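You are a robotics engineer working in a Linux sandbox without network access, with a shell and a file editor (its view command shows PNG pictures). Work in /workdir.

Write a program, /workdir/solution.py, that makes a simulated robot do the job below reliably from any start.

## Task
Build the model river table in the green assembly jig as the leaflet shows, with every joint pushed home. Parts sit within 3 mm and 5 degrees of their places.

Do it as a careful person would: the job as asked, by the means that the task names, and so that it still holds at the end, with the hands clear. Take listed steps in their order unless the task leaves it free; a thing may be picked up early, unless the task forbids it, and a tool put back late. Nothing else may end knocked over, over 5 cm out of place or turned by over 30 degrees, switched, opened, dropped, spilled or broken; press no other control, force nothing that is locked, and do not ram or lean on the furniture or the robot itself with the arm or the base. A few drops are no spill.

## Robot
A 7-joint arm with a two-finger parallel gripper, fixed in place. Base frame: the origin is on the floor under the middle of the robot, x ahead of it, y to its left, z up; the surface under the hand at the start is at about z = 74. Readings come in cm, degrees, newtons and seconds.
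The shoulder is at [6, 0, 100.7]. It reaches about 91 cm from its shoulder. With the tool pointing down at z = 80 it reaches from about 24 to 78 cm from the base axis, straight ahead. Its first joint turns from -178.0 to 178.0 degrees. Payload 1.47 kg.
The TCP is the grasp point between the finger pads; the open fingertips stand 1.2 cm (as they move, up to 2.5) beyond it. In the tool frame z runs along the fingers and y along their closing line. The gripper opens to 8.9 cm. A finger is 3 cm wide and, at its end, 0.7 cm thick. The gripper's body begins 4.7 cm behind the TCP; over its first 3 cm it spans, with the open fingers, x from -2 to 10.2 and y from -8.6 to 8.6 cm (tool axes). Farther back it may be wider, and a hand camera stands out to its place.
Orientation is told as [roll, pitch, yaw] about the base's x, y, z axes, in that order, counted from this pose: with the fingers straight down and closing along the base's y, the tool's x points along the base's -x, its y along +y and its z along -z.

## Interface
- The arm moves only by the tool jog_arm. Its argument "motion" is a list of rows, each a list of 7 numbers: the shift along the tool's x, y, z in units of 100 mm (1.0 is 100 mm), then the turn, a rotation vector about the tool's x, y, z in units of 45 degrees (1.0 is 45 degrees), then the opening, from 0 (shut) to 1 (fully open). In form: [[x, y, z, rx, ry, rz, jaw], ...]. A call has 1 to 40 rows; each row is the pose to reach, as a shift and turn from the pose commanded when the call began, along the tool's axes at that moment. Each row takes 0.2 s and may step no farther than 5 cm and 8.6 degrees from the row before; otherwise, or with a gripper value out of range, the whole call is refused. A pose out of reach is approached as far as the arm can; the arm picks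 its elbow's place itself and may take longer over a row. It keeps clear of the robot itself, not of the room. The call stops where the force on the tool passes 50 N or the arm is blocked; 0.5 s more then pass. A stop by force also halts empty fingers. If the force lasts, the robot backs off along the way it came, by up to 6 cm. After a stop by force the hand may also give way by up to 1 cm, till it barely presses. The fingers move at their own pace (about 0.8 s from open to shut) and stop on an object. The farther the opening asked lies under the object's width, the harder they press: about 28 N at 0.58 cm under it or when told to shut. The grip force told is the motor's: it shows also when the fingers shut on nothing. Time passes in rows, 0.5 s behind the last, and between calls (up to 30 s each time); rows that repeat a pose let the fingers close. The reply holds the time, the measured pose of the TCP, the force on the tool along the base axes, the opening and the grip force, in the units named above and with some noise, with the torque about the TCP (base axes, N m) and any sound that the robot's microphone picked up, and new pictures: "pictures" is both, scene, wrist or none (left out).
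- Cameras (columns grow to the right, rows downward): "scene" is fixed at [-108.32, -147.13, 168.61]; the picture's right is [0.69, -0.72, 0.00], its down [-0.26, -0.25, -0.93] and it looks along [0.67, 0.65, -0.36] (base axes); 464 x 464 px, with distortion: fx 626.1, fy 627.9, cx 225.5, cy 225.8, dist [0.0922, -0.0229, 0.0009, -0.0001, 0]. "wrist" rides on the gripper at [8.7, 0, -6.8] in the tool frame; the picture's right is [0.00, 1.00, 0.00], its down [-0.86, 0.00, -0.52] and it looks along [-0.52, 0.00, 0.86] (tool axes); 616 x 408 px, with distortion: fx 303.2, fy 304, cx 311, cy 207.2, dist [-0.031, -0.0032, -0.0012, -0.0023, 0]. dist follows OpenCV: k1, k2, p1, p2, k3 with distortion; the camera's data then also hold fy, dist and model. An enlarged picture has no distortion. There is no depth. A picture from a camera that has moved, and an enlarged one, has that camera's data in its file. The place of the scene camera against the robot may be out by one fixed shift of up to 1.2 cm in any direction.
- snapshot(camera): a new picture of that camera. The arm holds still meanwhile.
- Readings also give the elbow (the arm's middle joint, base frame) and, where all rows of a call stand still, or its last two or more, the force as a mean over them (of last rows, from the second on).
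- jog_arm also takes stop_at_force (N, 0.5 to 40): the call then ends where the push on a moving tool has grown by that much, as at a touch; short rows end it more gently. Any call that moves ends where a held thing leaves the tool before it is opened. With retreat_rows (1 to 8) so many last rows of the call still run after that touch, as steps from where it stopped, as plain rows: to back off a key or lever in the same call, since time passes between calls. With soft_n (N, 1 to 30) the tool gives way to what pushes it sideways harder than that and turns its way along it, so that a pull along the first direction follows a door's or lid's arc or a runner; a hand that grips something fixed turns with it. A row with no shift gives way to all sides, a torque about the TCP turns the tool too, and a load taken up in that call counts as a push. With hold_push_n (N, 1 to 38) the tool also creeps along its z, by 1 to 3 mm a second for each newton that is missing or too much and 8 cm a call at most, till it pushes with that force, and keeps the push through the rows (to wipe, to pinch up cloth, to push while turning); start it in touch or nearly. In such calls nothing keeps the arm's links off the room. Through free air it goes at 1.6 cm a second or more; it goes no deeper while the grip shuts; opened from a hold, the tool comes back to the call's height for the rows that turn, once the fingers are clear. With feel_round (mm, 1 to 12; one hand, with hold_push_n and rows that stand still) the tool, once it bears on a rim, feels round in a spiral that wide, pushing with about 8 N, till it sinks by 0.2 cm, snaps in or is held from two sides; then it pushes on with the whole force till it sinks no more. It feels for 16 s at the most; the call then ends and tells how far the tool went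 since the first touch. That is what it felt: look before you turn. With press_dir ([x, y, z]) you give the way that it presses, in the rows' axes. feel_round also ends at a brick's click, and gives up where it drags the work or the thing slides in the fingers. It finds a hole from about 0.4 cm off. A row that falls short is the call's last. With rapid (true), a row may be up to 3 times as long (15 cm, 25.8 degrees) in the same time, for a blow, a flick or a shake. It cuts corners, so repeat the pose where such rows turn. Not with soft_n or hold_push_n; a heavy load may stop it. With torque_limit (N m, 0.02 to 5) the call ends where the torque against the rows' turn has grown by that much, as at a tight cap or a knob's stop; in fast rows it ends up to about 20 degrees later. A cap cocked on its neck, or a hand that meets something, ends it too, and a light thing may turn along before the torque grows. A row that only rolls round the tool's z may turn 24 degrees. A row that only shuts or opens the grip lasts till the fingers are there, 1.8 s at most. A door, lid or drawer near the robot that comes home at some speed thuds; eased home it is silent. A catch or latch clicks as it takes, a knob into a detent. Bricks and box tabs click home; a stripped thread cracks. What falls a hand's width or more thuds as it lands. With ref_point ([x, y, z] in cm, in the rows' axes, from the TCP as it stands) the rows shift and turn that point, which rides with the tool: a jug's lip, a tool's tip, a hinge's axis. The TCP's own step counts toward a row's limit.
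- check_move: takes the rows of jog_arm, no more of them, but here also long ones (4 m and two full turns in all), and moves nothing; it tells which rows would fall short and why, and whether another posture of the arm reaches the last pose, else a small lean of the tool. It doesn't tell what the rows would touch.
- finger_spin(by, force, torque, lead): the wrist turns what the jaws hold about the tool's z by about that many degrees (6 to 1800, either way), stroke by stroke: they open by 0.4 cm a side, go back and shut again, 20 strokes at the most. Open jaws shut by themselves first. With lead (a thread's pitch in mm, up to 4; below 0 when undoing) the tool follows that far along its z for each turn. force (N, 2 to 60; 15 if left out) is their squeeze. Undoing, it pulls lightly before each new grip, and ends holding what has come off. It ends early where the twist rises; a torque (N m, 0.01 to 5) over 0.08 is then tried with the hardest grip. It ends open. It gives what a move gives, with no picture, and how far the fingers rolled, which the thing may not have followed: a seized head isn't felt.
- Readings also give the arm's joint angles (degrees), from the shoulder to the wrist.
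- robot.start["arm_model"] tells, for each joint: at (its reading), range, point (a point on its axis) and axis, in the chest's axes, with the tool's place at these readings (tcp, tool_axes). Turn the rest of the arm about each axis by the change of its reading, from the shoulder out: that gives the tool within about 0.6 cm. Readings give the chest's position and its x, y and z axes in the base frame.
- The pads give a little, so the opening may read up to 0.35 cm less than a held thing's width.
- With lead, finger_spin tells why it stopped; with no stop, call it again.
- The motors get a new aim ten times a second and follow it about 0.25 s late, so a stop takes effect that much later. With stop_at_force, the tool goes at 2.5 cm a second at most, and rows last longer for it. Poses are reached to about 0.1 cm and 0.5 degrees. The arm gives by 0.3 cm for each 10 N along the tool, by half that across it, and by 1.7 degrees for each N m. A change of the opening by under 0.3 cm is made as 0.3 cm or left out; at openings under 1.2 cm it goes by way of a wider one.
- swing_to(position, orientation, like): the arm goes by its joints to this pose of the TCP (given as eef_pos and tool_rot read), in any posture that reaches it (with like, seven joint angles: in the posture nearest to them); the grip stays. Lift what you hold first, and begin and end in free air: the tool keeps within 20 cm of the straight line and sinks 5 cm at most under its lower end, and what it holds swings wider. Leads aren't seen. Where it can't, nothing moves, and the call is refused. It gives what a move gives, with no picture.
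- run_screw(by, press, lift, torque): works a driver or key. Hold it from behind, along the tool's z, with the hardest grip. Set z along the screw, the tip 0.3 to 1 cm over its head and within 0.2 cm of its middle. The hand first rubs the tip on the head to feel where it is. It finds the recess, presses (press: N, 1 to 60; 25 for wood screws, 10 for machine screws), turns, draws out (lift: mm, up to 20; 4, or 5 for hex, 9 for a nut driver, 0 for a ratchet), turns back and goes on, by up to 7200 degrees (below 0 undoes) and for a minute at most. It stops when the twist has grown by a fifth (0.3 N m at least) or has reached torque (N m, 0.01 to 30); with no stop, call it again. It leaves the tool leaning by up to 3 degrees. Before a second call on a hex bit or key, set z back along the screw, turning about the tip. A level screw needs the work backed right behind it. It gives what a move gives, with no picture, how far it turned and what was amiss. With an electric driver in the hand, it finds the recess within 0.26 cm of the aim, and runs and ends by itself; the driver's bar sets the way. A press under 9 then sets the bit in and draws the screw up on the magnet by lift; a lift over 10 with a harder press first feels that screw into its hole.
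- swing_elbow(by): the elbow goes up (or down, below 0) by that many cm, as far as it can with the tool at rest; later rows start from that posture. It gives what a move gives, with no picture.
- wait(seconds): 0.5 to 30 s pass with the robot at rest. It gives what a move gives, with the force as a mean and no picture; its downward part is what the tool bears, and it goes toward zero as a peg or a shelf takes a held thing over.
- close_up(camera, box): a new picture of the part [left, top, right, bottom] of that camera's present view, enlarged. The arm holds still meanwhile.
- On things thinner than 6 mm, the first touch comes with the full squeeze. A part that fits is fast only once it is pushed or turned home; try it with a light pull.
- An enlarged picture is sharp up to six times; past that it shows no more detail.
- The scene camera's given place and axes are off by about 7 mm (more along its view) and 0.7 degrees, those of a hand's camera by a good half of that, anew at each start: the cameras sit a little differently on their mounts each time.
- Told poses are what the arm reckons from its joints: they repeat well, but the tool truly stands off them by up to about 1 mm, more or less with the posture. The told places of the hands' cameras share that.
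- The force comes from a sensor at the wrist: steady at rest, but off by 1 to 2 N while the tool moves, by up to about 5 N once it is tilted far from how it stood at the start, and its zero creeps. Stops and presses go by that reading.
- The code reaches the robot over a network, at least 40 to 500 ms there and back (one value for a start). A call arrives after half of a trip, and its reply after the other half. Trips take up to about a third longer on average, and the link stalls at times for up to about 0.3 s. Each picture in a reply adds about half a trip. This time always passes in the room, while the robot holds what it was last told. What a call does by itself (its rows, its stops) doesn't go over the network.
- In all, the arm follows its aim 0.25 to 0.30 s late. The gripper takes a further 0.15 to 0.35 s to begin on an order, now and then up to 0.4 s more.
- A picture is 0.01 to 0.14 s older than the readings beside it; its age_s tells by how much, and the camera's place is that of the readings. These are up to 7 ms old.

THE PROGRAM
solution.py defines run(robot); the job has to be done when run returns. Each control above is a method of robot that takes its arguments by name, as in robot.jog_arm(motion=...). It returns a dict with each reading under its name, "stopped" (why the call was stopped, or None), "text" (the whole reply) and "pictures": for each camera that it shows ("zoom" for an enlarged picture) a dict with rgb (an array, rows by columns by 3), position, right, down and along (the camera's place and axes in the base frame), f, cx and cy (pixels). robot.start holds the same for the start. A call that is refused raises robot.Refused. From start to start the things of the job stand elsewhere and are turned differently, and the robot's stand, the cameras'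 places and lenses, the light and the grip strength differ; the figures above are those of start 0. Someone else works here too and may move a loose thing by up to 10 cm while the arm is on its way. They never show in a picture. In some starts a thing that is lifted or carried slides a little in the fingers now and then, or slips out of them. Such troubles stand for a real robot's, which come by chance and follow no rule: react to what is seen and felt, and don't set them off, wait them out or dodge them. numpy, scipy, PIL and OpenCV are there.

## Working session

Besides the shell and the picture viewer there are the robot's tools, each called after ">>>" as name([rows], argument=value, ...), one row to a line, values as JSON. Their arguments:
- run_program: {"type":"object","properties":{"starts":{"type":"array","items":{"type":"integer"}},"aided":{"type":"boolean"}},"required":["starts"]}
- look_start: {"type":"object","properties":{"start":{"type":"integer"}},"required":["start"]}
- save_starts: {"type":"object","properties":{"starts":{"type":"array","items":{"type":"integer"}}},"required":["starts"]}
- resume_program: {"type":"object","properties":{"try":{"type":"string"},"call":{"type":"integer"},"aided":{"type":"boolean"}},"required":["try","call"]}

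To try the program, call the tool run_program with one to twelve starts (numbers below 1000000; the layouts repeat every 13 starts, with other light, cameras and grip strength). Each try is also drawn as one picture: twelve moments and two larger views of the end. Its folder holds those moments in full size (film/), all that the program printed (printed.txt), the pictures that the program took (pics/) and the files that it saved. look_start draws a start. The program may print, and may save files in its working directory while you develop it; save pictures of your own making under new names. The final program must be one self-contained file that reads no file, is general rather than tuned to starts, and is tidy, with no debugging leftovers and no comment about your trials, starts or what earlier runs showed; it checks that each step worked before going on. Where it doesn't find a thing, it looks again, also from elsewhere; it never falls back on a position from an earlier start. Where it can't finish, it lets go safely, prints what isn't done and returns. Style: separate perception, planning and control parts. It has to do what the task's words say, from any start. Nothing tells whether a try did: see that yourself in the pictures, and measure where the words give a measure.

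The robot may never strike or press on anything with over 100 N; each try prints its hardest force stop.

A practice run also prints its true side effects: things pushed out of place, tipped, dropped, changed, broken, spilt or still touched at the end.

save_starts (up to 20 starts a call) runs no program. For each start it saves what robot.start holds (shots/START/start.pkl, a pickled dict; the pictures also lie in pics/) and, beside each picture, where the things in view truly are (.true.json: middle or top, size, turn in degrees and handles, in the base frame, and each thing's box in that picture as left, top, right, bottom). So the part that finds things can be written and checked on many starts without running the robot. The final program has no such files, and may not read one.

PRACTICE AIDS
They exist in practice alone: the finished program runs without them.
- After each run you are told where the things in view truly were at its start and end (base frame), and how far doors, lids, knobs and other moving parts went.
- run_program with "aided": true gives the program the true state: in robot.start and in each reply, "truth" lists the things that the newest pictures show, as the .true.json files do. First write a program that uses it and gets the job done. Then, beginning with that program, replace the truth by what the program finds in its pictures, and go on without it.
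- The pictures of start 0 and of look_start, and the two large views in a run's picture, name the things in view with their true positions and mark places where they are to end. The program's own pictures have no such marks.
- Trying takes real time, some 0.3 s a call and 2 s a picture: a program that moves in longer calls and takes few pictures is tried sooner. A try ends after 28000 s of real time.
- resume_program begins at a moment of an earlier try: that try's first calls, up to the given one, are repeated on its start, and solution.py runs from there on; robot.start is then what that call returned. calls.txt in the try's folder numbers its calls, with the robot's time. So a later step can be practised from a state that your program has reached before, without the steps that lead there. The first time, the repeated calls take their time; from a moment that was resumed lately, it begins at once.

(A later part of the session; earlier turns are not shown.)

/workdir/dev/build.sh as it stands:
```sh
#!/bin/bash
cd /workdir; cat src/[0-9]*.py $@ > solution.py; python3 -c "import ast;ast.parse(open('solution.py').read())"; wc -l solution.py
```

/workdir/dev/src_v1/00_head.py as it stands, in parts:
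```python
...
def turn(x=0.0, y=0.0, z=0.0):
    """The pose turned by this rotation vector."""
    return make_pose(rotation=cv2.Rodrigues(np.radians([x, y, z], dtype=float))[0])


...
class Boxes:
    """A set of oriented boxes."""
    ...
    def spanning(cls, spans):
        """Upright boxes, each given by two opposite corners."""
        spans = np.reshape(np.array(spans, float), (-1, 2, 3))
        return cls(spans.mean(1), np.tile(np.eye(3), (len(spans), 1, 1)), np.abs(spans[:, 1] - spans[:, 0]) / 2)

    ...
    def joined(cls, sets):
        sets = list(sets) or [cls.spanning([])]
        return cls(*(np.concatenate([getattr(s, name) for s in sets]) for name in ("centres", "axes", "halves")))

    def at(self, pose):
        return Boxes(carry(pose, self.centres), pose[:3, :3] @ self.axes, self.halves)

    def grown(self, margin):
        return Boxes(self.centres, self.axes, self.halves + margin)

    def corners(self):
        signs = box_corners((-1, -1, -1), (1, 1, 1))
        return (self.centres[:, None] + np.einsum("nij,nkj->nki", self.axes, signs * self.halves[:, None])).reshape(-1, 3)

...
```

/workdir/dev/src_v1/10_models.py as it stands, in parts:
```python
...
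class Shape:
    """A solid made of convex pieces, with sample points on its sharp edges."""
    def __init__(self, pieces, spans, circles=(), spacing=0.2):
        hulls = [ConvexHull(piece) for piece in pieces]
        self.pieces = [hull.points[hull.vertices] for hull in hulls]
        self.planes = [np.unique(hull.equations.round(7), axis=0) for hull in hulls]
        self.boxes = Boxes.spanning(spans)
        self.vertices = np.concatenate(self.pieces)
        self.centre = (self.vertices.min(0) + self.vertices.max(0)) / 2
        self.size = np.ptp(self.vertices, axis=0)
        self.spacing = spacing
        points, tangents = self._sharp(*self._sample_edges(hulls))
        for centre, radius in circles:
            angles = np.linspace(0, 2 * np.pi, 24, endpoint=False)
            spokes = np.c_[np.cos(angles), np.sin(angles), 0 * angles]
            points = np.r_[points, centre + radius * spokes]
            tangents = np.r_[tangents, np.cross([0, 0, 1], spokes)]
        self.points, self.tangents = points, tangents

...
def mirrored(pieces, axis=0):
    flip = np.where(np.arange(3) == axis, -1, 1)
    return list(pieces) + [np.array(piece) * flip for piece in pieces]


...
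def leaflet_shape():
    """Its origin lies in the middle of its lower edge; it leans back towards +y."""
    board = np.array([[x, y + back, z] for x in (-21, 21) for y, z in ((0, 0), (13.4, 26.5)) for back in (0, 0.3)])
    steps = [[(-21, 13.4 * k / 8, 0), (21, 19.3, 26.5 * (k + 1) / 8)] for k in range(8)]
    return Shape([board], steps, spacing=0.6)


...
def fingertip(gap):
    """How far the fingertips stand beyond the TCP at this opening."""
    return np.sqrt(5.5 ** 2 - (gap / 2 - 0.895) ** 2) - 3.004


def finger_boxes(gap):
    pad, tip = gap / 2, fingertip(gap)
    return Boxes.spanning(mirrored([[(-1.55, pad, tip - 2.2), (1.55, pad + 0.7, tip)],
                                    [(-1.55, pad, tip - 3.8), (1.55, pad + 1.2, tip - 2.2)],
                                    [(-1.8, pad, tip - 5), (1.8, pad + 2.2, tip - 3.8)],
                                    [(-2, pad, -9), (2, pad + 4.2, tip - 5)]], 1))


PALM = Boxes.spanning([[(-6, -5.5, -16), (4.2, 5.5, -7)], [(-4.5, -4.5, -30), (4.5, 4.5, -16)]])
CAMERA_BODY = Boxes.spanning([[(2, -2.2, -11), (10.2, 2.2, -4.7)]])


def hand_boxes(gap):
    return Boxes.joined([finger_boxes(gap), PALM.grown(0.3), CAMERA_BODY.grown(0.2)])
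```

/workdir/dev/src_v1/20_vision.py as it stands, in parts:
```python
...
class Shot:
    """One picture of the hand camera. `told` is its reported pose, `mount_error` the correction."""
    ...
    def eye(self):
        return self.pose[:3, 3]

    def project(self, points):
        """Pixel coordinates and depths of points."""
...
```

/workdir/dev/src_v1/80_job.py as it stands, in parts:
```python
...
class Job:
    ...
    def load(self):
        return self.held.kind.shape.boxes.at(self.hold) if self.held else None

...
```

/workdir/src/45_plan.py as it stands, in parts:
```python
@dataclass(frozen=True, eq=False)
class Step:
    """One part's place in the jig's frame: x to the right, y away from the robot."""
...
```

```bash
cd /workdir; cat src/60_arm.py src/65_eye.py src/80_job.py dev/x_dev.py dev/x_state.py dev/x_hand.py dev/lib.py
```

```text
# ======================================================================================
# Control
# ======================================================================================

class Arm:
    """Sends moves to the robot and keeps track of the commanded pose, `aim`."""

    def __init__(self, robot):
        self.robot = robot
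        self.kinematics = Kinematics(robot.start)
        self.reading = robot.start
        self.aim = self.pose
        self.opening = min(FULL_GAP, self.gap)

    @property
    def pose(self):
        rotation = Rotation.from_euler("xyz", self.reading["tool_rot"], degrees=True).as_matrix()
        return make_pose(self.reading["eef_pos"], rotation) @ FINGERS_DOWN

    @property
    def gap(self):
        return self.reading["finger_gap"]

    @property
    def force(self):
        return np.array(self.reading["contact_force"])

    def send(self, poses, **options):
        """One call, with a row for each pose. Tells whether it ran to its end."""
        back = invert(self.aim)
        rows = [np.r_[twist_of(back @ pose) / [10, 10, 10, 45, 45, 45], self.opening / FULL_GAP].tolist() for pose in poses]
        self.reading = self.robot.jog_arm(motion=rows, **{"pictures": "none", **options})
        distance, angle = difference(self.pose, poses[-1])
        ended = not self.reading["stopped"] and distance < 1.5 and angle < 4
        self.aim = poses[-1] if ended else self.pose
        return ended

    def follow(self, poses, **options):
        """Goes through the poses, in as many calls as that takes."""
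        batch = []
        for pose in poses:
            if len(batch) == 40 or (batch and difference(self.aim, pose)[1] > 150):
                if not self.send(batch, **options):
                    return False
                batch = []
            batch.append(pose)
        return self.send(batch, **options)

    def line(self, goal, step=3.0, **options):
        return self.follow(between(self.aim, goal, step), **options)

    def rest(self, rows=2, **options):
        return self.send([self.aim] * rows, **options)

    def swing(self, goal):
        """Goes by the joints, which also brings the elbow back over the hand."""
        joints = self.kinematics.posture(goal)
        angles = Rotation.from_matrix((goal @ FINGERS_DOWN)[:3, :3]).as_euler("xyz", degrees=True)
        self.reading = self.robot.swing_to(position=goal[:3, 3].tolist(), orientation=angles.tolist(), like=joints.tolist())
        self.aim = self.pose if self.reading["stopped"] else goal
        return not self.reading["stopped"]


class Eye:
    """Takes pictures with the hand camera and measures things in them."""

    def __init__(self, arm):
        self.arm = arm
        self.mount_error = np.eye(4)
        self.tint = bench_tint(self.shot(arm.robot.start["pictures"]["wrist"]))

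    def shot(self, picture):
        return Shot(picture, self.mount_error, self.arm.gap)

    def look(self):
        self.arm.rest(3, pictures="wrist")
        return self.shot(self.arm.reading["pictures"]["wrist"])

    def enlarge(self, wide, pixel, factor):
        size = np.array(wide.rgb.shape[1::-1], float)
        corner = np.clip(pixel - size / factor / 2, 0, size - size / factor)
        reply = self.arm.robot.close_up(camera="wrist", box=np.r_[corner, corner + size / factor].tolist())
        return self.shot(reply["pictures"]["zoom"])

    def details(self, wide, points, most):
        """Enlarged pictures that between them show most of the points."""
        pixels, depth = wide.project(points)
        factor = np.clip(np.median(depth) / wide.focal[0] / 0.018, 2, 6)
        half = np.array(wide.rgb.shape[1::-1]) / factor / 2 * 0.92
        shots, left = [], pixels
        while len(shots) < most and len(left) > 0.08 * len(pixels):
            middles = np.concatenate([left[::5] + half * offset for offset in ((0, 0), (0, 0.8), (0, -0.8), (0.8, 0), (-0.8, 0))])
            inside = (np.abs(left - middles[:, None]) < half).all(2)
            chosen = inside[inside.sum(1).argmax()]
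            shots.append(self.enlarge(wide, (left[chosen].min(0) + left[chosen].max(0)) / 2, factor))
            left = left[~chosen]
        return shots

    def measure(self, thing, others, leeway, reach, about=None, wide=None, earlier=(), most=3):
        """Fits a thing in the present view, then in enlarged pictures of it. Gives those, too."""
        shape, occluders = thing.kind.shape, occluding(other for other in others if other.boxes.gap_to(thing.boxes, 12) < 12)
        wide = wide or self.look()
        rough = fit_pose(shape, thing.pose, [wide, *earlier], leeway, reach, occluders, about)
        visible = visible_edges(shape, rough.pose, wide, occluders)
        if visible.sum() < 8:
            return rough, list(earlier)
        shots = self.details(wide, carry(rough.pose, shape.points[visible]), most) + list(earlier)
        return fit_pose(shape, thing.pose, shots, leeway, 0.2, occluders, about, rough.pose), shots


# ======================================================================================
# The job
# ======================================================================================

FIRM_IN_HAND = (0.06, 0.06, 0.04, 0.3, 0.2, 1.0)        # leeways of a held part, in the tool's axes
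SLID_IN_HAND = (0.5, 0.1, 0.5, 0.5, 5.0, 1.5)
IN_PLACE = (0.15, 0.15, 0.15, 1.5, 1.5, 1.5)


class Job:
    def __init__(self, robot):
        self.arm = Arm(robot)
        self.eye = Eye(self.arm)
        self.world = World()
        self.planner = Planner(self.arm.kinematics, self.world)
        self.held = None        # the thing in the fingers
        self.hold = None        # its pose in the tool's frame

    def load(self):
        return self.held.kind.shape.boxes.at(self.hold) if self.held else None

    def travel(self, goal):
        gap = self.arm.gap if self.held else self.arm.opening
        poses = self.planner.route(self.arm.aim, goal, gap, self.world.obstacles(self.held), self.load())
        if poses is None:
            raise Trouble("there is no clear way")
        if not self.arm.follow(poses) or not self.arm.swing(goal):
            raise Trouble(f"the move was stopped: {self.arm.reading['stopped']}")

    def set_opening(self, gap):
        self.arm.opening = gap
        self.arm.rest(1)
        self.arm.rest(2)

    def overview(self, azimuth):
        point = carry(shift(*self.arm.kinematics.shoulder[:2], BENCH) @ turn(z=azimuth), (55, -10, 0))
        goal = view_pose(point, 51, azimuth - 90, 15)
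        if not self.arm.swing(goal):
            raise Trouble("the move was stopped")
        return self.eye.look()

    def survey(self):
        arm, world, eye = self.arm, self.world, self.eye
        arm.opening = FULL_GAP
        arm.line(shift(z=max(0, 113 - arm.aim[2, 3])) @ arm.aim)
        start = arm.kinematics.polar(arm.aim)[1]
        shots, rough = [], (1, 1, 0.3, 0.3, 0.3, 5)
        for offset in (0, 25, -25, 50, -50, 75, -75):
            shots.append(self.overview(start + offset))
            found = identify(PlanView(shots, eye.tint, shots[-1].eye, 45), {JIG: 1}, [], rough)
            if found:
                break
        jig = world.jig = found[0]
        azimuth = arm.kinematics.polar(jig.pose)[1]
        shots = [self.overview(azimuth + offset) for offset in np.arange(-54, 73, 18)]
        plan = PlanView(shots, eye.tint, jig.middle, 72)
        jig.pose = identify(plan, {JIG: 1}, [], rough)[0].pose
        jig.pose = max(jig.pose, jig.pose @ turn(z=180), key=lambda pose: pose[:2, 1] @ jig.middle[:2])
        jig.pose = shift(*jig.middle[:2], BENCH + JIG_PLATE) @ turn(z=heading(jig.pose[:3, 0]))
        leaflet = find_leaflet(plan, jig.pose)
        world.things = [jig, leaflet]
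        found = identify(plan, {FOOT: 2, RAIL: 1, STRETCHER: 1, BEARER: 2, WALNUT: 2, RIVER: 1, HOLDER: 1}, world.things, rough)
        world.things += found
        world.things += holder_contents(shots, world.loose(HOLDER)[0], eye.tint)
        self.calibrate()
        for shot in shots:
            shot.pose = shot.told @ eye.mount_error
        for thing in found:
            flat = shift(*thing.pose[:2, 3], BENCH) @ turn(z=heading(thing.pose[:3, 0]))
            thing.pose = fit_pose(thing.kind.shape, flat, nearest_shots(shots, thing.middle, 2), ON_BENCH, 1.2).pose
        world.things[-4:] = holder_contents(shots, world.loose(HOLDER)[0], eye.tint)

    def calibrate(self):
        jig, eye, sightings = self.world.jig, self.eye, []
        azimuth = self.arm.kinematics.polar(jig.pose)[1]
        for yaw, pitch in ((45, 0), (100, 22), (155, -10), (205, 22), (260, -10), (315, 15)):
            try:
                self.travel(view_pose(jig.pose[:3, 3], 25, azimuth + yaw, pitch))
            except Trouble as trouble:
                log("calibration view left out", yaw, trouble)
                continue
            wide, screws = eye.look(), carry(jig.pose, JIG_SCREWS)
            for screw in np.nonzero(wide.sees(screws))[0]:
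                shot = eye.enlarge(wide, wide.project(screws[screw])[0], 6)
                pixel = screw_cross(shot, screws[screw], eye.tint)
                if pixel is not None:
                    sightings.append((shot, screw, pixel))
        eye.mount_error, jig.pose, misses = calibrate(sightings, jig.pose)
        jig.seat = jig.pose
        log("calibration", len(sightings), twist_of(eye.mount_error), twist_of(jig.pose), np.percentile(misses, [50, 80, 100]))

    def view_points(self, point, distance, pitch, facing):
        """Reachable view poses with room, those that look along the heading `facing` first."""
        obstacles = self.world.obstacles()
        for offset in (0, 20, -20, 45, -45, 70, -70):
            pose = view_pose(point, distance, facing + offset, pitch)
            if self.planner.room(pose, FULL_GAP, obstacles) > 1.5:
                return pose
        return None

    def inspect(self, thing, leeway=IN_PLACE):
        """Measures a thing in the jig from two sides."""
        base, shots = heading(self.world.jig.pose[:3, 0]), []
        outer = carry(invert(self.world.jig.pose), thing.middle)[0]
        facings = (225, 140) if outer > 3 else (-45, 40) if outer < -3 else (-55, 235)
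        for facing, pitch in zip(facings, (-5, -15)):
            pose = self.view_points(thing.middle, 15 + 0.4 * thing.kind.shape.size.max(), pitch, base + facing)
            if pose is not None:
                self.travel(pose)
                fit, shots = self.eye.measure(thing, self.world.others(thing), leeway, 0.5, earlier=shots)
        keep("inspect", thing, self.world, shots, fit)
        return fit

    def search(self, thing):
        """Looks for a thing that is not where it was."""
        world, shots = self.world, []
        self.set_opening(FULL_GAP)
        point = np.r_[thing.middle[:2], BENCH]
        azimuth = self.arm.kinematics.polar(thing.pose)[1]
        for facing in (azimuth + 100, azimuth + 260):
            pose = self.view_points(point, 40, 10, facing)
            if pose is not None:
                self.travel(pose)
                shots.append(self.eye.look())
        found = identify(PlanView(shots, self.eye.tint, point, 32), {thing.kind: 1}, world.others(thing))
        if not found:
            raise Trouble(f"the {thing.kind.name} is nowhere to be seen")
        log("moved by", twist_of(invert(thing.pose) @ found[0].pose))
        thing.pose = found[0].pose

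    def pick(self, step):
        arm, world = self.arm, self.world
        for thing in sorted(world.loose(step.kind), key=lambda thing: arm.kinematics.polar(thing.pose)[0]):
            choice = self.planner.choose_grip(thing, step)
            if choice:
                break
        else:
            raise Trouble("no grip")
        grip, opening, seat = choice
        hover = self.planner.raised(thing.pose @ grip.tool, (thing.pose @ grip.tool)[2, 3] + 8)[0]
        self.travel(hover)
        leeway = (0.5, 0.5, 0.05, 2, 2, 3) if thing.kind in (LEG, WEDGE) else ON_BENCH
        fit, shots = self.eye.measure(thing, world.others(thing), leeway, 0.9)
        log("found", step.kind.name, twist_of(invert(thing.pose) @ fit.pose), fit.support, fit.weakest)
        keep("found", thing, world, shots, fit)
        if not fit.sound:
            self.search(thing)
            return self.pick(step)
        thing.pose = fit.pose
        grip, opening, seat = self.planner.choose_grip(thing, step)
        goal = thing.pose @ grip.tool
        self.set_opening(opening)
        self.travel(self.planner.backed(goal, 3))
        arrived = arm.line(goal, 0.5, stop_at_force=8)
        fit = fit_pose(thing.kind.shape, thing.pose, [self.eye.look()], leeway, 0.4, occluding(world.others(thing)))
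        log("at grip", grip.cost, opening, twist_of(invert(goal) @ arm.pose), arm.reading["stopped"], fit.support, fit.weakest, twist_of(invert(thing.pose) @ fit.pose))
        if not arrived or not fit.sound:
            arm.line(self.planner.backed(arm.aim, 5), 1.0)
            self.search(thing)
            return self.pick(step)
        self.set_opening(0)
        log("shut", arm.gap, arm.reading["gripper_force"], arm.force)
        self.held, self.hold = thing, invert(arm.pose) @ thing.pose
        arm.line(shift(z=2.0) @ arm.aim, 0.5)
        self.measure_hold()
        return grip, seat

    def measure_hold(self, wide=None):
        wide = wide or self.eye.look()
        thing, about = self.held, invert(self.hold)
        thing.pose = wide.tool @ self.hold
        slid, shots = self.eye.measure(thing, self.world.others(thing), SLID_IN_HAND, 0.5, about, wide)
        kept = fit_pose(thing.kind.shape, thing.pose, shots, FIRM_IN_HAND, 0.2, occluding(self.world.others(thing)), about)
        fit = slid if slid.support > kept.support + 0.08 or not kept.sound else kept
        keep("hold", thing, self.world, shots, fit)
        log("hold", *[x for f in (kept, slid) for x in (twist_of(invert(wide.tool) @ f.pose @ about), f.support, f.weakest)], "SLID" * (fit is slid))
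        thing.pose, self.hold = fit.pose, invert(wide.tool) @ fit.pose
        return fit

    def steer(self, goal):
        """Brings the held part to the pose, as closely as the arm's steps allow."""
        arm = self.arm
        arm.line(goal @ invert(self.hold), 1.0)
        arm.rest()
        log("steer", twist_of(invert(goal) @ arm.pose @ self.hold))

    def place(self, step, grip, seat):
        arm, world, thing = self.arm, self.world, self.held
        self.travel(world.target(step, seat, step.entry + 1.0) @ invert(self.hold))
        self.measure_hold()
        self.steer(world.target(step, seat, step.entry + 0.3))
        low = release_height(step, grip)
        target = world.target(step, seat, low)

        def report(tag):
            extra = [line for line in arm.reading["text"].split("\n") if not line.startswith(("time_s", "eef", "tool_rot", "contact", "wrist", "finger", "gripper", "joint", "elbow", "chest"))]
            arm.rest(3)
            log(tag, twist_of(invert(target) @ arm.pose @ self.hold), arm.force, arm.reading["wrist_torque"], arm.gap, extra)
        arm.line(shift(z=-0.25) @ target @ invert(self.hold), 0.2, stop_at_force=6)
        report("down")
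        if (arm.pose @ self.hold)[2, 3] - target[2, 3] > 0.2:
            arm.rest(5, hold_push_n=10, feel_round=2)
            arm.aim = arm.pose
            report("felt")
            arm.line(shift(z=target[2, 3] - 0.25 - (arm.aim @ self.hold)[2, 3]) @ arm.aim, 0.2, stop_at_force=6)
            report("down")
        if not low:
            arm.rest(12, hold_push_n=20)
            report("pushed")
            arm.aim = shift(z=-arm.force[2] * 0.03) @ arm.pose
            arm.line(shift(z=arm.force[2] * 0.03 + 0.3) @ arm.aim, 0.1)
            report("pulled")
            arm.line(shift(z=-0.6) @ arm.aim, 0.1, stop_at_force=12)
            report("pushed")
        self.measure_hold()
        self.set_opening(grip.width + 0.9)
        thing.pose, thing.seat, self.held = world.target(step, seat), seat, None
        arm.line(self.planner.backed(arm.aim, 5), 1.0)
        self.set_opening(FULL_GAP)
        fit = self.inspect(thing)
        thing.pose = fit.pose
        log("fitted", thing.kind.name, twist_of(invert(world.jig.pose) @ fit.pose @ invert(seat) @ world.jig.pose @ shift(*step.seat[:3, 3]))
            - np.r_[step.seat[:3, 3], 0, 0, 0], fit.support, fit.weakest)


import pickle, os, time, traceback
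np.set_printoptions(precision=2, suppress=True, linewidth=200)
_N = [0]
def log(*a):
    print(*[round(float(x), 2) if isinstance(x, (float, np.floating)) else x for x in a])
def keep(tag, thing, world, shots, fit):
    _N[0] += 1
    def pack(s): return {k: (v if k != 'fingers' else vars(v)) for k, v in vars(s).items() if k != '_blurred'}
    pickle.dump(dict(kind=thing.kind.name, guess=thing.pose, pose=fit.pose, others=[(t.kind.name, t.pose, t.seat) for t in world.others(thing)],
                     shots=[pack(s) for s in shots]), open(f'k{_N[0]:03d}_{tag}_{thing.kind.name.replace(" ", "")}.pkl', 'wb'))
KINDS = {k.name: k for k in (FOOT, RAIL, LEG, STRETCHER, WEDGE, BEARER, WALNUT, RIVER, JIG, HOLDER, LEAFLET)}
def run(robot):
    job = Job(robot)
    try:
        job.survey()
        for i, step in enumerate(leaflet_steps()):
            log('==== step', i, step.kind.name, 't', job.arm.reading['time_s'])
            job.place(step, *job.pick(step))
    except Exception:
        print(traceback.format_exc()[-900:])


import pickle, os, sys, time, traceback, types
np.set_printoptions(precision=2, suppress=True, linewidth=200)
KINDS = {k.name: k for k in (FOOT, RAIL, LEG, STRETCHER, WEDGE, BEARER, WALNUT, RIVER, JIG, HOLDER, LEAFLET)}
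_G = globals()
class _P(pickle.Pickler):
    def persistent_id(self, o):
        if isinstance(o, Kind): return ('kind', o.name)
        if o is getattr(self, 'robot', self): return ('robot',)
        if isinstance(o, type) and _G.get(o.__name__) is o and o.__module__ == _G['__name__']: return ('class', o.__name__)
        if isinstance(o, Step): return ('step', self.steps.index(o))
        if isinstance(o, dict) and 'eef_pos' in o: return ('reading', {k: v for k, v in o.items() if k in ('eef_pos', 'tool_rot', 'finger_gap', 'time_s', 'contact_force')})
        if isinstance(o, Shot): return ('shot', {k: v for k, v in vars(o).items() if k != '_blurred'})
class _U(pickle.Unpickler):
    def persistent_load(self, i):
        if i[0] == 'shot':
            s = Shot.__new__(Shot); s.__dict__.update(i[1]); s._blurred = {}; return s
        return {'kind': lambda: KINDS[i[1]], 'robot': lambda: self.robot, 'class': lambda: _G[i[1]], 'step': lambda: self.steps[i[1]], 'reading': lambda: i[1]}[i[0]]()
def dump(obj, f, world, robot=None):
    with open(f, 'wb') as h:
        p = _P(h); p.steps = world.steps
        if robot is not None: p.robot = robot
        p.dump(obj)
def undump(f, robot=None):
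    u = _U(open(f, 'rb')); u.robot = robot; u.steps = leaflet_steps(); return u.load()

def run(robot):
    arm = Arm(robot); sc = robot.start['pictures']['scene']; out = []
    p = arm.pose[:3, 3].copy(); p[2] = 104
    v = p - np.array(sc['position']); az = heading(v); el = np.degrees(np.arcsin(-unit(v)[2]))
    for yaw, gap in ((90, 4.5), (180, 4.5), (135, 4.5), (180, 0), (180, 8.89)):
        goal = shift(*p) @ turn(z=az) @ turn(y=el) @ turn(z=yaw) @ FINGERS_DOWN
        arm.swing(goal); arm.opening = gap; arm.rest(8)
        c = (carry(goal, (0, 0, -14)) - sc['position']) @ np.c_[sc['right'], sc['down'], sc['along']]
        px = c[:2] / c[2] * sc['f'] + [sc['cx'], sc['cy']]
        r = robot.close_up(camera='scene', box=[px[0] - 62, max(0, px[1] - 62), px[0] + 62, max(0, px[1] - 62) + 124])
        out.append((arm.pose, arm.gap, r['pictures']['zoom']))
    pickle.dump(out, open('hand.pkl', 'wb'))
import glob,sys,pickle,time
sys.path.insert(0,'/workdir/dev')
exec(''.join(open(f).read() for f in sorted(glob.glob('/workdir/src/[0-9]*.py'))+['/workdir/dev/x_state.py']))
from mont import mont
np.set_printoptions(precision=3,suppress=True,linewidth=160)
X11=pose_of([0.189,0.375,-0.101,0.3,-0.11,-0.222])
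def pk(f): return list(pickle.load(open(f,'rb'))['pictures'].values())[0]
def LS(n,ids,run='007_start11'): return [Shot(pk(f'/workdir/runs/{run}/{n}_{i}.pkl'),X11,8.88) for i in ids]
def draw(shot,items,occ=(),sc=1):
    im=np.ascontiguousarray(cv2.resize(shot.rgb[...,::-1],None,fx=sc,fy=sc,interpolation=cv2.INTER_CUBIC))
    for shape,pose in items:
        v=visible_edges(shape,pose,shot,occ)
        for p in shot.project(carry(pose,shape.points[v]))[0]:
            cv2.circle(im,tuple(int(round(x)) for x in ((p+.5)*sc-.5)*16),12,(255,255,0),-1,cv2.LINE_AA,4)
    return im
def edge_report(shape,pose,shots,occ=(),sym=True):
    rows={}
    for shot in shots:
        v=visible_edges(shape,pose,shot,occ)
        if v.sum()<8: continue
        m=match_edges(shape,pose,np.eye(4),shot,v,0.08)
        tan={tuple(p):t for p,t in zip(shape.points,shape.tangents)}
        for p,o,s,sl in zip(m.points,m.offsets,m.strengths,m.slopes):
            t=tan[tuple(p)]; ax=np.argmax(np.abs(t))
            if abs(t[ax])<0.999: key=('slant',)
            else: key=('xyz'[ax],)+tuple(np.round(np.abs(np.delete(p,ax)),2))
            k=np.argmin(np.abs(o)+10*(s<0.2))
            sg=np.sign(p+1e-9)
            if s[k]>0.2 and abs(o[k])<0.12: rows.setdefault(key,[]).append((*(sl[:3]*sg),o[k]))
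    for k,r in sorted(rows.items(),key=str):
        r=np.array(r)
        if len(r)>6:
            d=np.linalg.solve(r[:,:3].T@r[:,:3]+0.03*len(r)*np.eye(3),r[:,:3].T@r[:,3])
            print('   ',k[0],np.array(k[1:]),len(r),d, ' <<<' if np.abs(d).max()>0.015 else '')
def survey_shots(s,run='010',X=np.eye(4)):
    d=pickle.load(open(f'/workdir/runs/{run}_start{s}/survey.pkl','rb'))
    out=[]
    for r in d['views']:
        out.append(Shot(r['pictures']['wrist'],X,r['finger_gap']))
    th={}
    for r in [d['start']]+d['views']:
        for t in r['truth']: th[(t['name'],tuple(t['centre']))]=t
    return out,list(th.values())
KINDS = {k.name: k for k in (FOOT, RAIL, LEG, STRETCHER, WEDGE, BEARER, WALNUT, RIVER, JIG, HOLDER, LEAFLET)}
def load_world(s):
    w=World(); w.things=[Thing(KINDS[n],p) for n,p in pickle.load(open(f'/workdir/dev/world{s}.pkl','rb'))]
    for t in w.things:
        z={JIG:74.9,LEG:74.8,WEDGE:74.8}.get(t.kind,74)
        t.pose=shift(*t.pose[:2,3],z)@turn(z=heading(t.pose[:3,0]))
    w.jig=w.things[0]; w.jig.seat=w.jig.pose
    k=Kinematics(pickle.load(open(f'/workdir/shots/{s}/start.pkl','rb')))
    return w,Planner(k,w)
def load_keep(f):
    d=pickle.load(open(f,'rb')); shots=[]
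    for p in d['shots']:
        s=Shot.__new__(Shot); s.__dict__.update(p); s.fingers=Boxes(**p['fingers']); s._blurred={}; shots.append(s)
    d['shots']=shots; d['kind']=KINDS[d['kind']]; d['others']=[Thing(KINDS[n],p,seat=q) for n,p,q in d['others']]
    return d

NAMES={'table foot':FOOT,'table leg':LEG,'tusk wedge':WEDGE,'top bearer':BEARER,'walnut top half':WALNUT,'foot rail':RAIL,'slotted stretcher':STRETCHER,'resin river':RIVER,'slotted block':HOLDER}
def true_world(s):
    w,pl=load_world(s); tr=survey_shots(s)[1]; ds=[]
    for t in w.things:
        c=[np.array(x['centre'][:2])-t.middle[:2] for x in tr if NAMES.get(x['name']) is t.kind]
        if c:
            d=min(c,key=np.linalg.norm); t.pose=shift(*d)@t.pose; ds.append(d)
    for t in w.things:
        if t.kind in(JIG,LEAFLET): t.pose=shift(*np.mean(ds,0))@t.pose
    w.jig.seat=w.jig.pose; w.set_bounds()
    return w,pl
def plan_pic(w,extra=(),sc=7):
    im=np.full((int(150*sc*0.75),int(160*sc*0.8),3),255,np.uint8)
    def px(p): return np.round(np.c_[(64-p[:,1])*sc,(105-p[:,0])*sc]).astype(np.int32)
    for r in (30,60,72): cv2.circle(im,tuple(map(int,px(np.array([[6.,0]]))[0])),r*sc,(200,200,200))
    for boxes,col in [(t.boxes,(0,0,0) if t.seat is None else (0,140,0)) for t in w.things]+[(w.clutter,(255,0,255))]+[(e,(0,0,255)) for e in extra]:
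        for c in boxes.corners().reshape(-1,8,3): cv2.polylines(im,[cv2.convexHull(px(c))],True,col)
    for t in w.things: cv2.putText(im,t.kind.name[:3],tuple(map(int,px(t.middle[None])[0])),0,.45,(255,0,0))
    return im
```

View /workdir/start0/pics/000_scene.png

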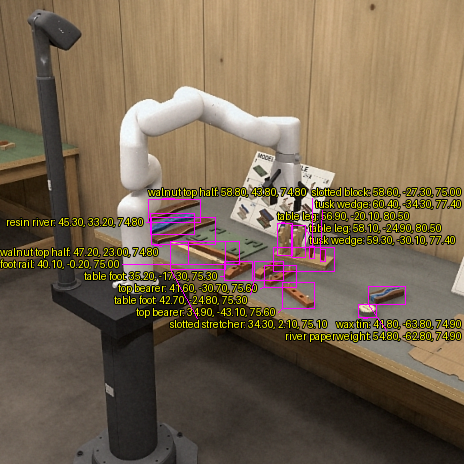

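```bash
cd /workdir/dev; cat mont.py; cat > t16.py <<'E'
from lib import *
d=pickle.load(open('/workdir/runs/013_start11/hand.pkl','rb'))
ims=[]
for pose,gap,pic in d:
    s=Shot(pic,np.eye(4),gap)
    im=np.ascontiguousarray(cv2.resize(s.rgb[...,::-1],None,fx=1.4,fy=1.4,interpolation=cv2.INTER_CUBIC))
    print(im.shape,gap,s.focal)
    raw=im.copy()
    for b,col in ((finger_boxes(gap),(0,0,255)),(PALM,(0,200,0)),(CAMERA_BODY,(255,0,0))):
        for c in b.at(pose).corners().reshape(-1,8,3):
            p=np.round(s.project(c)[0]*1.4).astype(np.int32); cv2.polylines(im,[cv2.convexHull(p)],True,col)
    ims.append(im)
cv2.imwrite('a.png',np.vstack([np.hstack(ims[:2]),np.hstack(ims[3:5])]))
E
python3 t16.py
```

```text
import sys,cv2,numpy as np
def mont(files,cols,out='/workdir/dev/a.png',size=None,flip=False):
    im=[cv2.imread(f) if isinstance(f,str) else f for f in files]
    if flip: im=[i[::-1,::-1] for i in im]
    h=max(i.shape[0] for i in im); w=max(i.shape[1] for i in im)
    if size: im=[cv2.resize(i,size,interpolation=cv2.INTER_AREA) for i in im]; w,h=size
    im=[cv2.copyMakeBorder(i,0,h-i.shape[0],0,w-i.shape[1],0) for i in im]
    while len(im)%cols: im.append(im[0]*0)
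    cv2.imwrite(out,np.vstack([np.hstack(im[i:i+cols]) for i in range(0,len(im),cols)]))
if __name__=='__main__':
    mont(sys.argv[3:],int(sys.argv[2]),'/workdir/dev/'+sys.argv[1]+'.png')
(650, 650, 3) 4.49 [1734.1 1734.1]
(650, 650, 3) 4.49 [1734.1 1734.1]
(650, 650, 3) 4.49 [1734.1 1734.1]
(650, 650, 3) 0.0 [1734.1 1734.1]
(650, 650, 3) 8.89 [1734.1 1734.1]
```

View /workdir/dev/a.png

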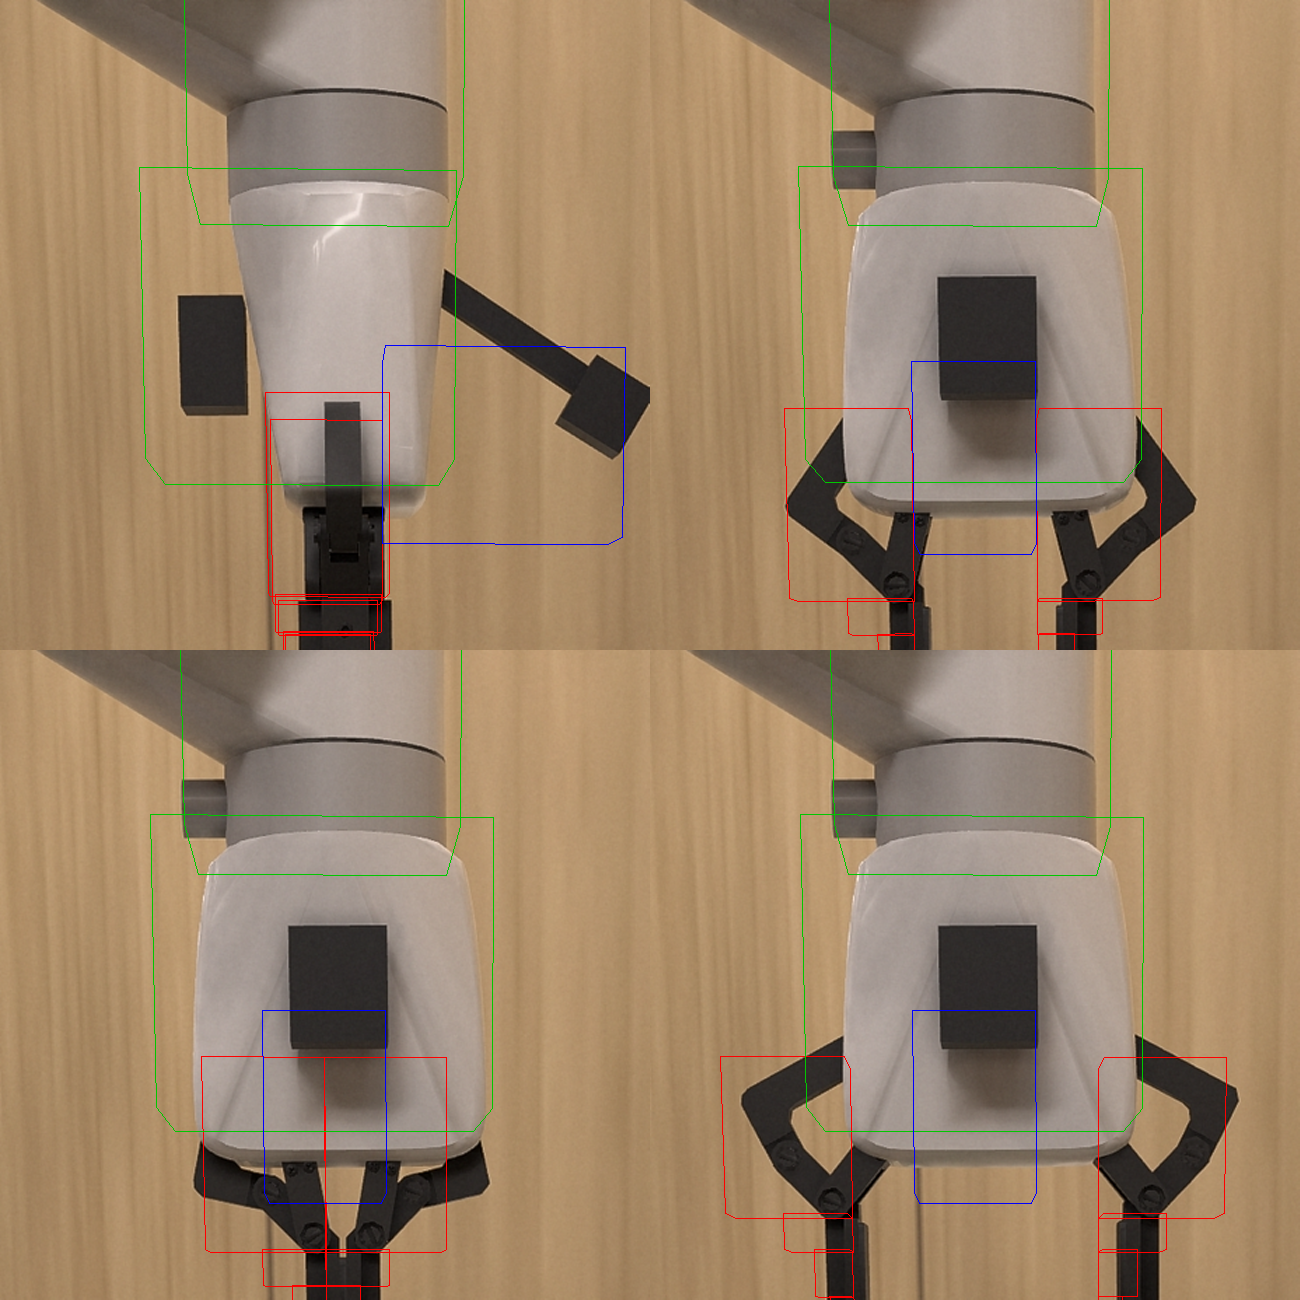

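```bash
cd /workdir; sed -i 's/((90, 4.5), (180, 4.5), (135, 4.5), (180, 0), (180, 8.89))/((90, 4.5), (180, 4.5), (180, 0))/; s/(0, 0, -14)/(0, 0, -3)/' dev/x_hand.py; dev/build.sh dev/x_state.py dev/x_hand.py
```

```text
1585 solution.py
```

>>> run_program(starts=[11])

```text
start 11: the program ran to its end; ended at 14 s after 9 calls; force stops 0; side effects: none; picture: runs/014_start11/film.png
truly, at the start (base frame, cm): table foot middle [36.2, -40.1, 75.3], turned 88.0 degrees; table leg middle [57.3, -19.8, 80.5], turned -90.0 degrees; tusk wedge middle [57.3, -30.1, 77.4], turned -90.0 degrees; top bearer middle [42.6, -23.8, 75.6], turned 124.0 degrees; walnut top half middle [48.3, 25.2, 74.8], turned 0.0 degrees; table foot middle [28.5, -23.2, 75.3], turned 173.0 degrees; table leg middle [57.3, -24.8, 80.5], turned -90.0 degrees; tusk wedge middle [57.3, -34.5, 77.4], turned -90.0 degrees; top bearer middle [49.4, -45.1, 75.6], turned -135.0 degrees; walnut top half middle [48.3, 43.2, 74.8], turned 0.0 degrees; foot rail middle [36.3, 3.0, 75.0], turned -67.0 degrees; slotted stretcher middle [27.1, 13.6, 75.1], turned 96.0 degrees; resin river middle [48.3, 34.7, 74.8], turned 0.0 degrees; slotted block middle [57.3, -27.3, 75.0], turned -90.0 degrees; leaflet middle [76.7, 3.2, 87.3], turned -90.0 degrees
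truly, at the end (base frame, cm): table foot middle [36.2, -40.1, 75.3], turned 88.0 degrees; table leg middle [57.3, -19.8, 80.5], turned -90.0 degrees; tusk wedge middle [57.3, -30.1, 77.4], turned -90.0 degrees; top bearer middle [42.6, -23.8, 75.6], turned 124.0 degrees; walnut top half middle [48.3, 25.2, 74.8], turned 0.0 degrees; table foot middle [28.5, -23.2, 75.3], turned 173.0 degrees; table leg middle [57.3, -24.8, 80.5], turned -90.0 degrees; tusk wedge middle [57.3, -34.5, 77.4], turned -90.0 degrees; top bearer middle [49.4, -45.1, 75.6], turned -135.0 degrees; walnut top half middle [48.3, 43.2, 74.8], turned 0.0 degrees; foot rail middle [36.3, 3.0, 75.0], turned -67.0 degrees; slotted stretcher middle [27.1, 13.6, 75.1], turned 96.0 degrees; resin river middle [48.3, 34.7, 74.8], turned 0.0 degrees; slotted block middle [57.3, -27.3, 75.0], turned -90.0 degrees; leaflet middle [76.7, 3.2, 87.3], turned -90.0 degrees
```

```bash
cd /workdir/dev; python3 - <<'E'
import re
s=open('../src/10_models.py').read()
a=s.index('def finger_boxes'); b=s.index('@dataclass(frozen=True, eq=False)\nclass Kind')
print(s[a:b])
E
cat > t16.py <<'E'
from lib import *
d=pickle.load(open('/workdir/runs/014_start11/hand.pkl','rb'))
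ims=[]
for pose,gap,pic in d:
    s=Shot(pic,np.eye(4),gap)
    im=np.ascontiguousarray(cv2.resize(s.rgb[...,::-1],None,fx=1.4,fy=1.4,interpolation=cv2.INTER_CUBIC))
    im=(255*(im/255.)**0.6).astype(np.uint8)
    for b,col in ((hand_boxes(gap),(0,0,255)),):
        for c in b.at(pose).corners().reshape(-1,8,3):
            p=np.round(s.project(c)[0]*1.4+[16,-26]).astype(np.int32); cv2.polylines(im,[cv2.convexHull(p)],True,col)
    ims.append(im[:520])
cv2.imwrite('a.png',np.hstack(ims))
E
python3 t16.py
```

```text
Traceback (most recent call last):
  File "<stdin>", line 3, in <module>
ValueError: substring not found
```

View /workdir/dev/a.png

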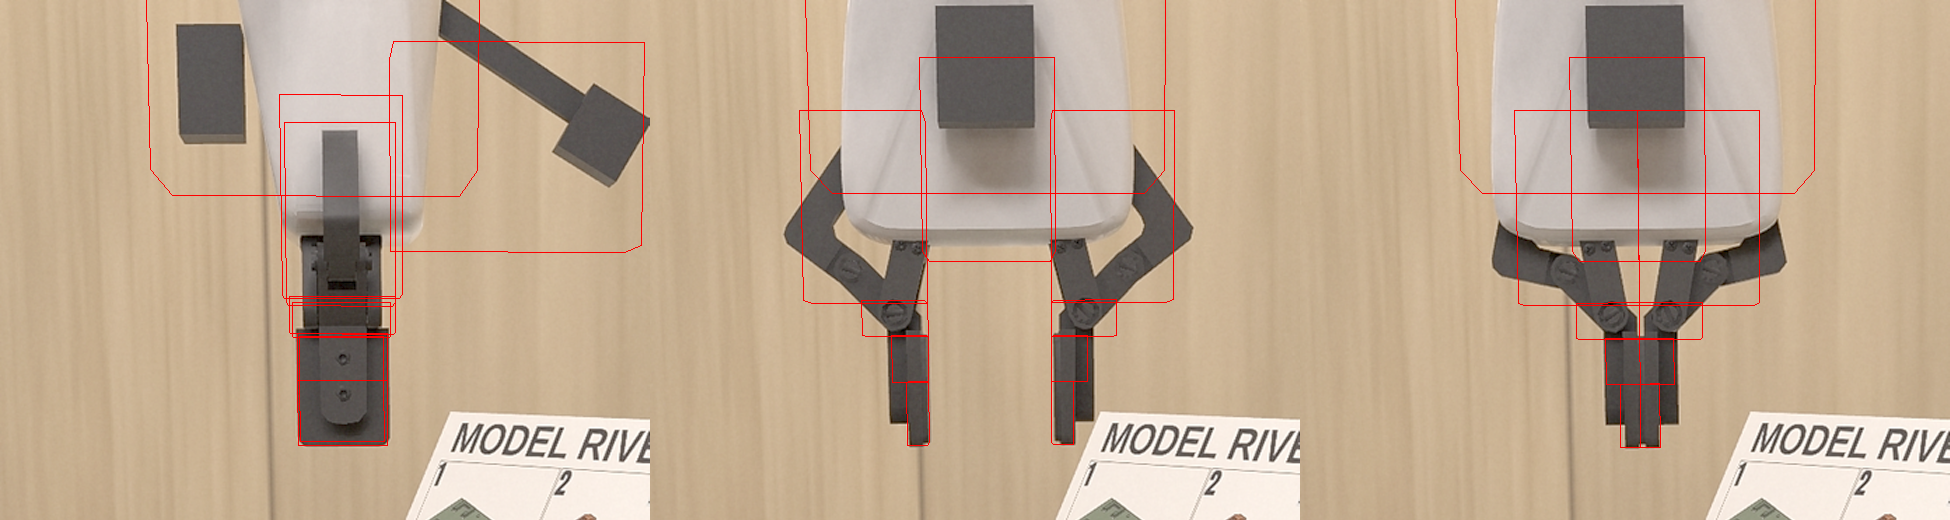

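```bash
cd /workdir; python3 - <<'E'
s=open('src/10_models.py').read()
a=s.index('def finger_boxes')
s=s[:a]+'''def finger_boxes(gap):
    pad, tip = gap / 2, fingertip(gap)
    return Boxes.spanning(mirrored([[(-1.55, pad, tip - 3.9), (1.55, pad + 0.7, tip)],
                                    [(-0.85, pad, tip - 3.9), (0.85, pad + 1.35, tip - 0.75)],
                                    [(-1.5, pad, -6), (1.5, pad + 2.0, tip - 3.9)],
                                    [(-0.9, pad, -6), (0.9, pad + 3.0, tip - 4.6)],
                                    [(-0.9, pad, -9), (0.9, min(pad + 5.3, 8.9), tip - 5.3)]], 1))


PALM = Boxes.spanning([[(-2.3, -5.2, -8), (3.3, 5.2, -4.7)], [(-4, -5.2, -16), (4, 5.2, -8)],
                       [(-5.9, -1.8, -12.4), (-3, 1.8, -8.1)], [(-4.2, -4.2, -30), (4.2, 4.2, -16)],
                       [(-1.1, -5.8, -18.4), (1.1, 5.8, -16.2)]])
CAMERA_BODY = Boxes.spanning([[(7.6, -1.8, -10.3), (11.2, 1.8, -6.3)], [(3.5, -1.2, -13.2), (8.8, 1.2, -8.8)]])


def hand_boxes(gap):
    return Boxes.joined([finger_boxes(gap), PALM.grown(0.2), CAMERA_BODY.grown(0.3)])


'''
s=s.replace("self.boxes = Boxes.spanning(spans)","self.boxes = spans if isinstance(spans, Boxes) else Boxes.spanning(spans)")
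s=s.replace('''    steps = [[(-21, 13.4 * k / 8, 0), (21, 19.3, 26.5 * (k + 1) / 8)] for k in range(8)]
    return Shape([board], steps, spacing=0.6)''','''    slab = Boxes.spanning([[(-21, 0, 0), (21, 6, 29.7)]]).at(turn(x=-26.8))
    return Shape([board], Boxes.joined([slab, Boxes.spanning([[(-21, 11, 0), (21, 19.3, 21)]])]), spacing=0.6)''')
open('src/10_models.py','w').write(s)
E
cd dev; python3 t16.py; cat t9.py t15.py t13.py
```

```text
from lib import *
for s in map(int,sys.argv[1:]):
    w,pl=true_world(s); out=[]; t=time.time()
    for step in w.steps:
        for th in sorted(w.loose(step.kind),key=lambda t:pl.kinematics.polar(t.pose)[0]):
            c=pl.choose_grip(th,step)
            if c: break
        if not c:
            t0=time.time(); k=pl.choose_clasp(th); t1=time.time()
            if k:
                g,o,sq=k; tool=th.pose@g.tool; hold=invert(tool)@sq
                spot=pl.choose_spot(th,sq,hold,g.width,step)
                r=pl.route(shift(z=2)@tool,shift(z=1)@spot@invert(hold),g.width,w.obstacles(th),th.kind.shape.boxes.at(hold))
                print('  fetch',th.kind.name,round(g.cost,1),'open',round(o,1),'tool',g.tool[:3,3],'dir',g.tool[:3,2],'close',g.tool[:3,1],'spot',spot[:2,3],'route',r and round(max(p[2,3] for p in r[0])),round(t1-t0,1),round(time.time()-t1,1))
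                th.pose=resting(th.kind,spot); c=pl.choose_grip(th,step)
        if c:
            g,o,seat=c; hold=invert(g.tool)
            r=pl.route(shift(z=2)@th.pose@g.tool,shift(z=step.entry+1)@seat@g.tool,g.width,w.obstacles(th),th.kind.shape.boxes.at(hold))
            out.append(f'{step.kind.name[:3]}:{g.cost:g}/{o-g.width:.1f}/'+(f'{max(p[2,3] for p in r[0]):.0f}' if r else 'NOROUTE'))
        else: out.append(f'{step.kind.name[:3]}:NONE'); seat=w.seats(step)[0]
        th.pose=th.seat=seat; th.step=step
    print(s,*out,round(time.time()-t,1),flush=True)
from lib import *
import collections
w,pl=true_world(5)
th=max(w.loose(FOOT),key=lambda t:t.pose[0,3]); print(th.pose[:3,3],heading(th.pose[:3,0]))
for t in w.things:
    if t.kind in (LEAFLET,LEG): print(t.kind.name,t.pose[:3,3],heading(t.pose[:3,0]), th.boxes.gap_to(t.boxes))
print([ (x['centre'],x['yaw']) for x in survey_shots(5)[1] if x['name']=='leaflet'])
res=[]
for grip,sq in clasps(th):
    tool=th.pose@grip.tool
    if finger_boxes(grip.width).at(tool).corners()[:, 2].min() < BENCH + 0.15: continue
    j=pl.kinematics.posture(tool)
    if j is None: continue
    rooms={t.kind.name+str(i):pl.room(tool,grip.width+2,t.boxes,joints=j) for i,t in enumerate(w.others(th))}
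    rooms['room']=pl.room(tool,grip.width+2,w.room,joints=j)
    k=min(rooms,key=rooms.get)
    nb=Boxes.joined(o.boxes for o in w.others(th))
    res.append((round(grip.cost,1),grip.tool[:3,3].round(1),grip.tool[:3,2].round(2),grip.tool[:3,1].round(2),j[3].round(),k,round(rooms[k],2),round(min(v for n,v in rooms.items() if n!='room'),2),round(th.kind.shape.boxes.at(sq).gap_to(nb),2)))
print(len(res))
for r in sorted(res,key=lambda r:-r[7])[:25]: print(*r)
from lib import *
import json
seen={}
for s in range(13):
    th={}
    for f in glob.glob(f'/workdir/shots/{s}/pics/*.true.json'):
        d=json.load(open(f)); d=d if isinstance(d,list) else d['things']
        for t in d: th[(t['name'],tuple(t['centre']))]=t
    if s<12:
        for t in survey_shots(s)[1]: th[(t['name'],tuple(t['centre']))]=t
    for t in th.values():
        if t['name'] not in ('table foot','table leg','tusk wedge','top bearer','walnut top half','foot rail','slotted stretcher','resin river','slotted block','leaflet'):
            print(s,t['name'],t['centre'],t['size'])
st=pickle.load(open('/workdir/shots/0/start.pkl','rb')); print(st['arm_model']['range'])
k=Kinematics(st)
for j4 in (10,20,25,30,36,45):
    _,p,a=k.forward(np.array([0,10,0,j4,0,70,0.])); print(j4,np.linalg.norm(p[5]-p[1]))
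```

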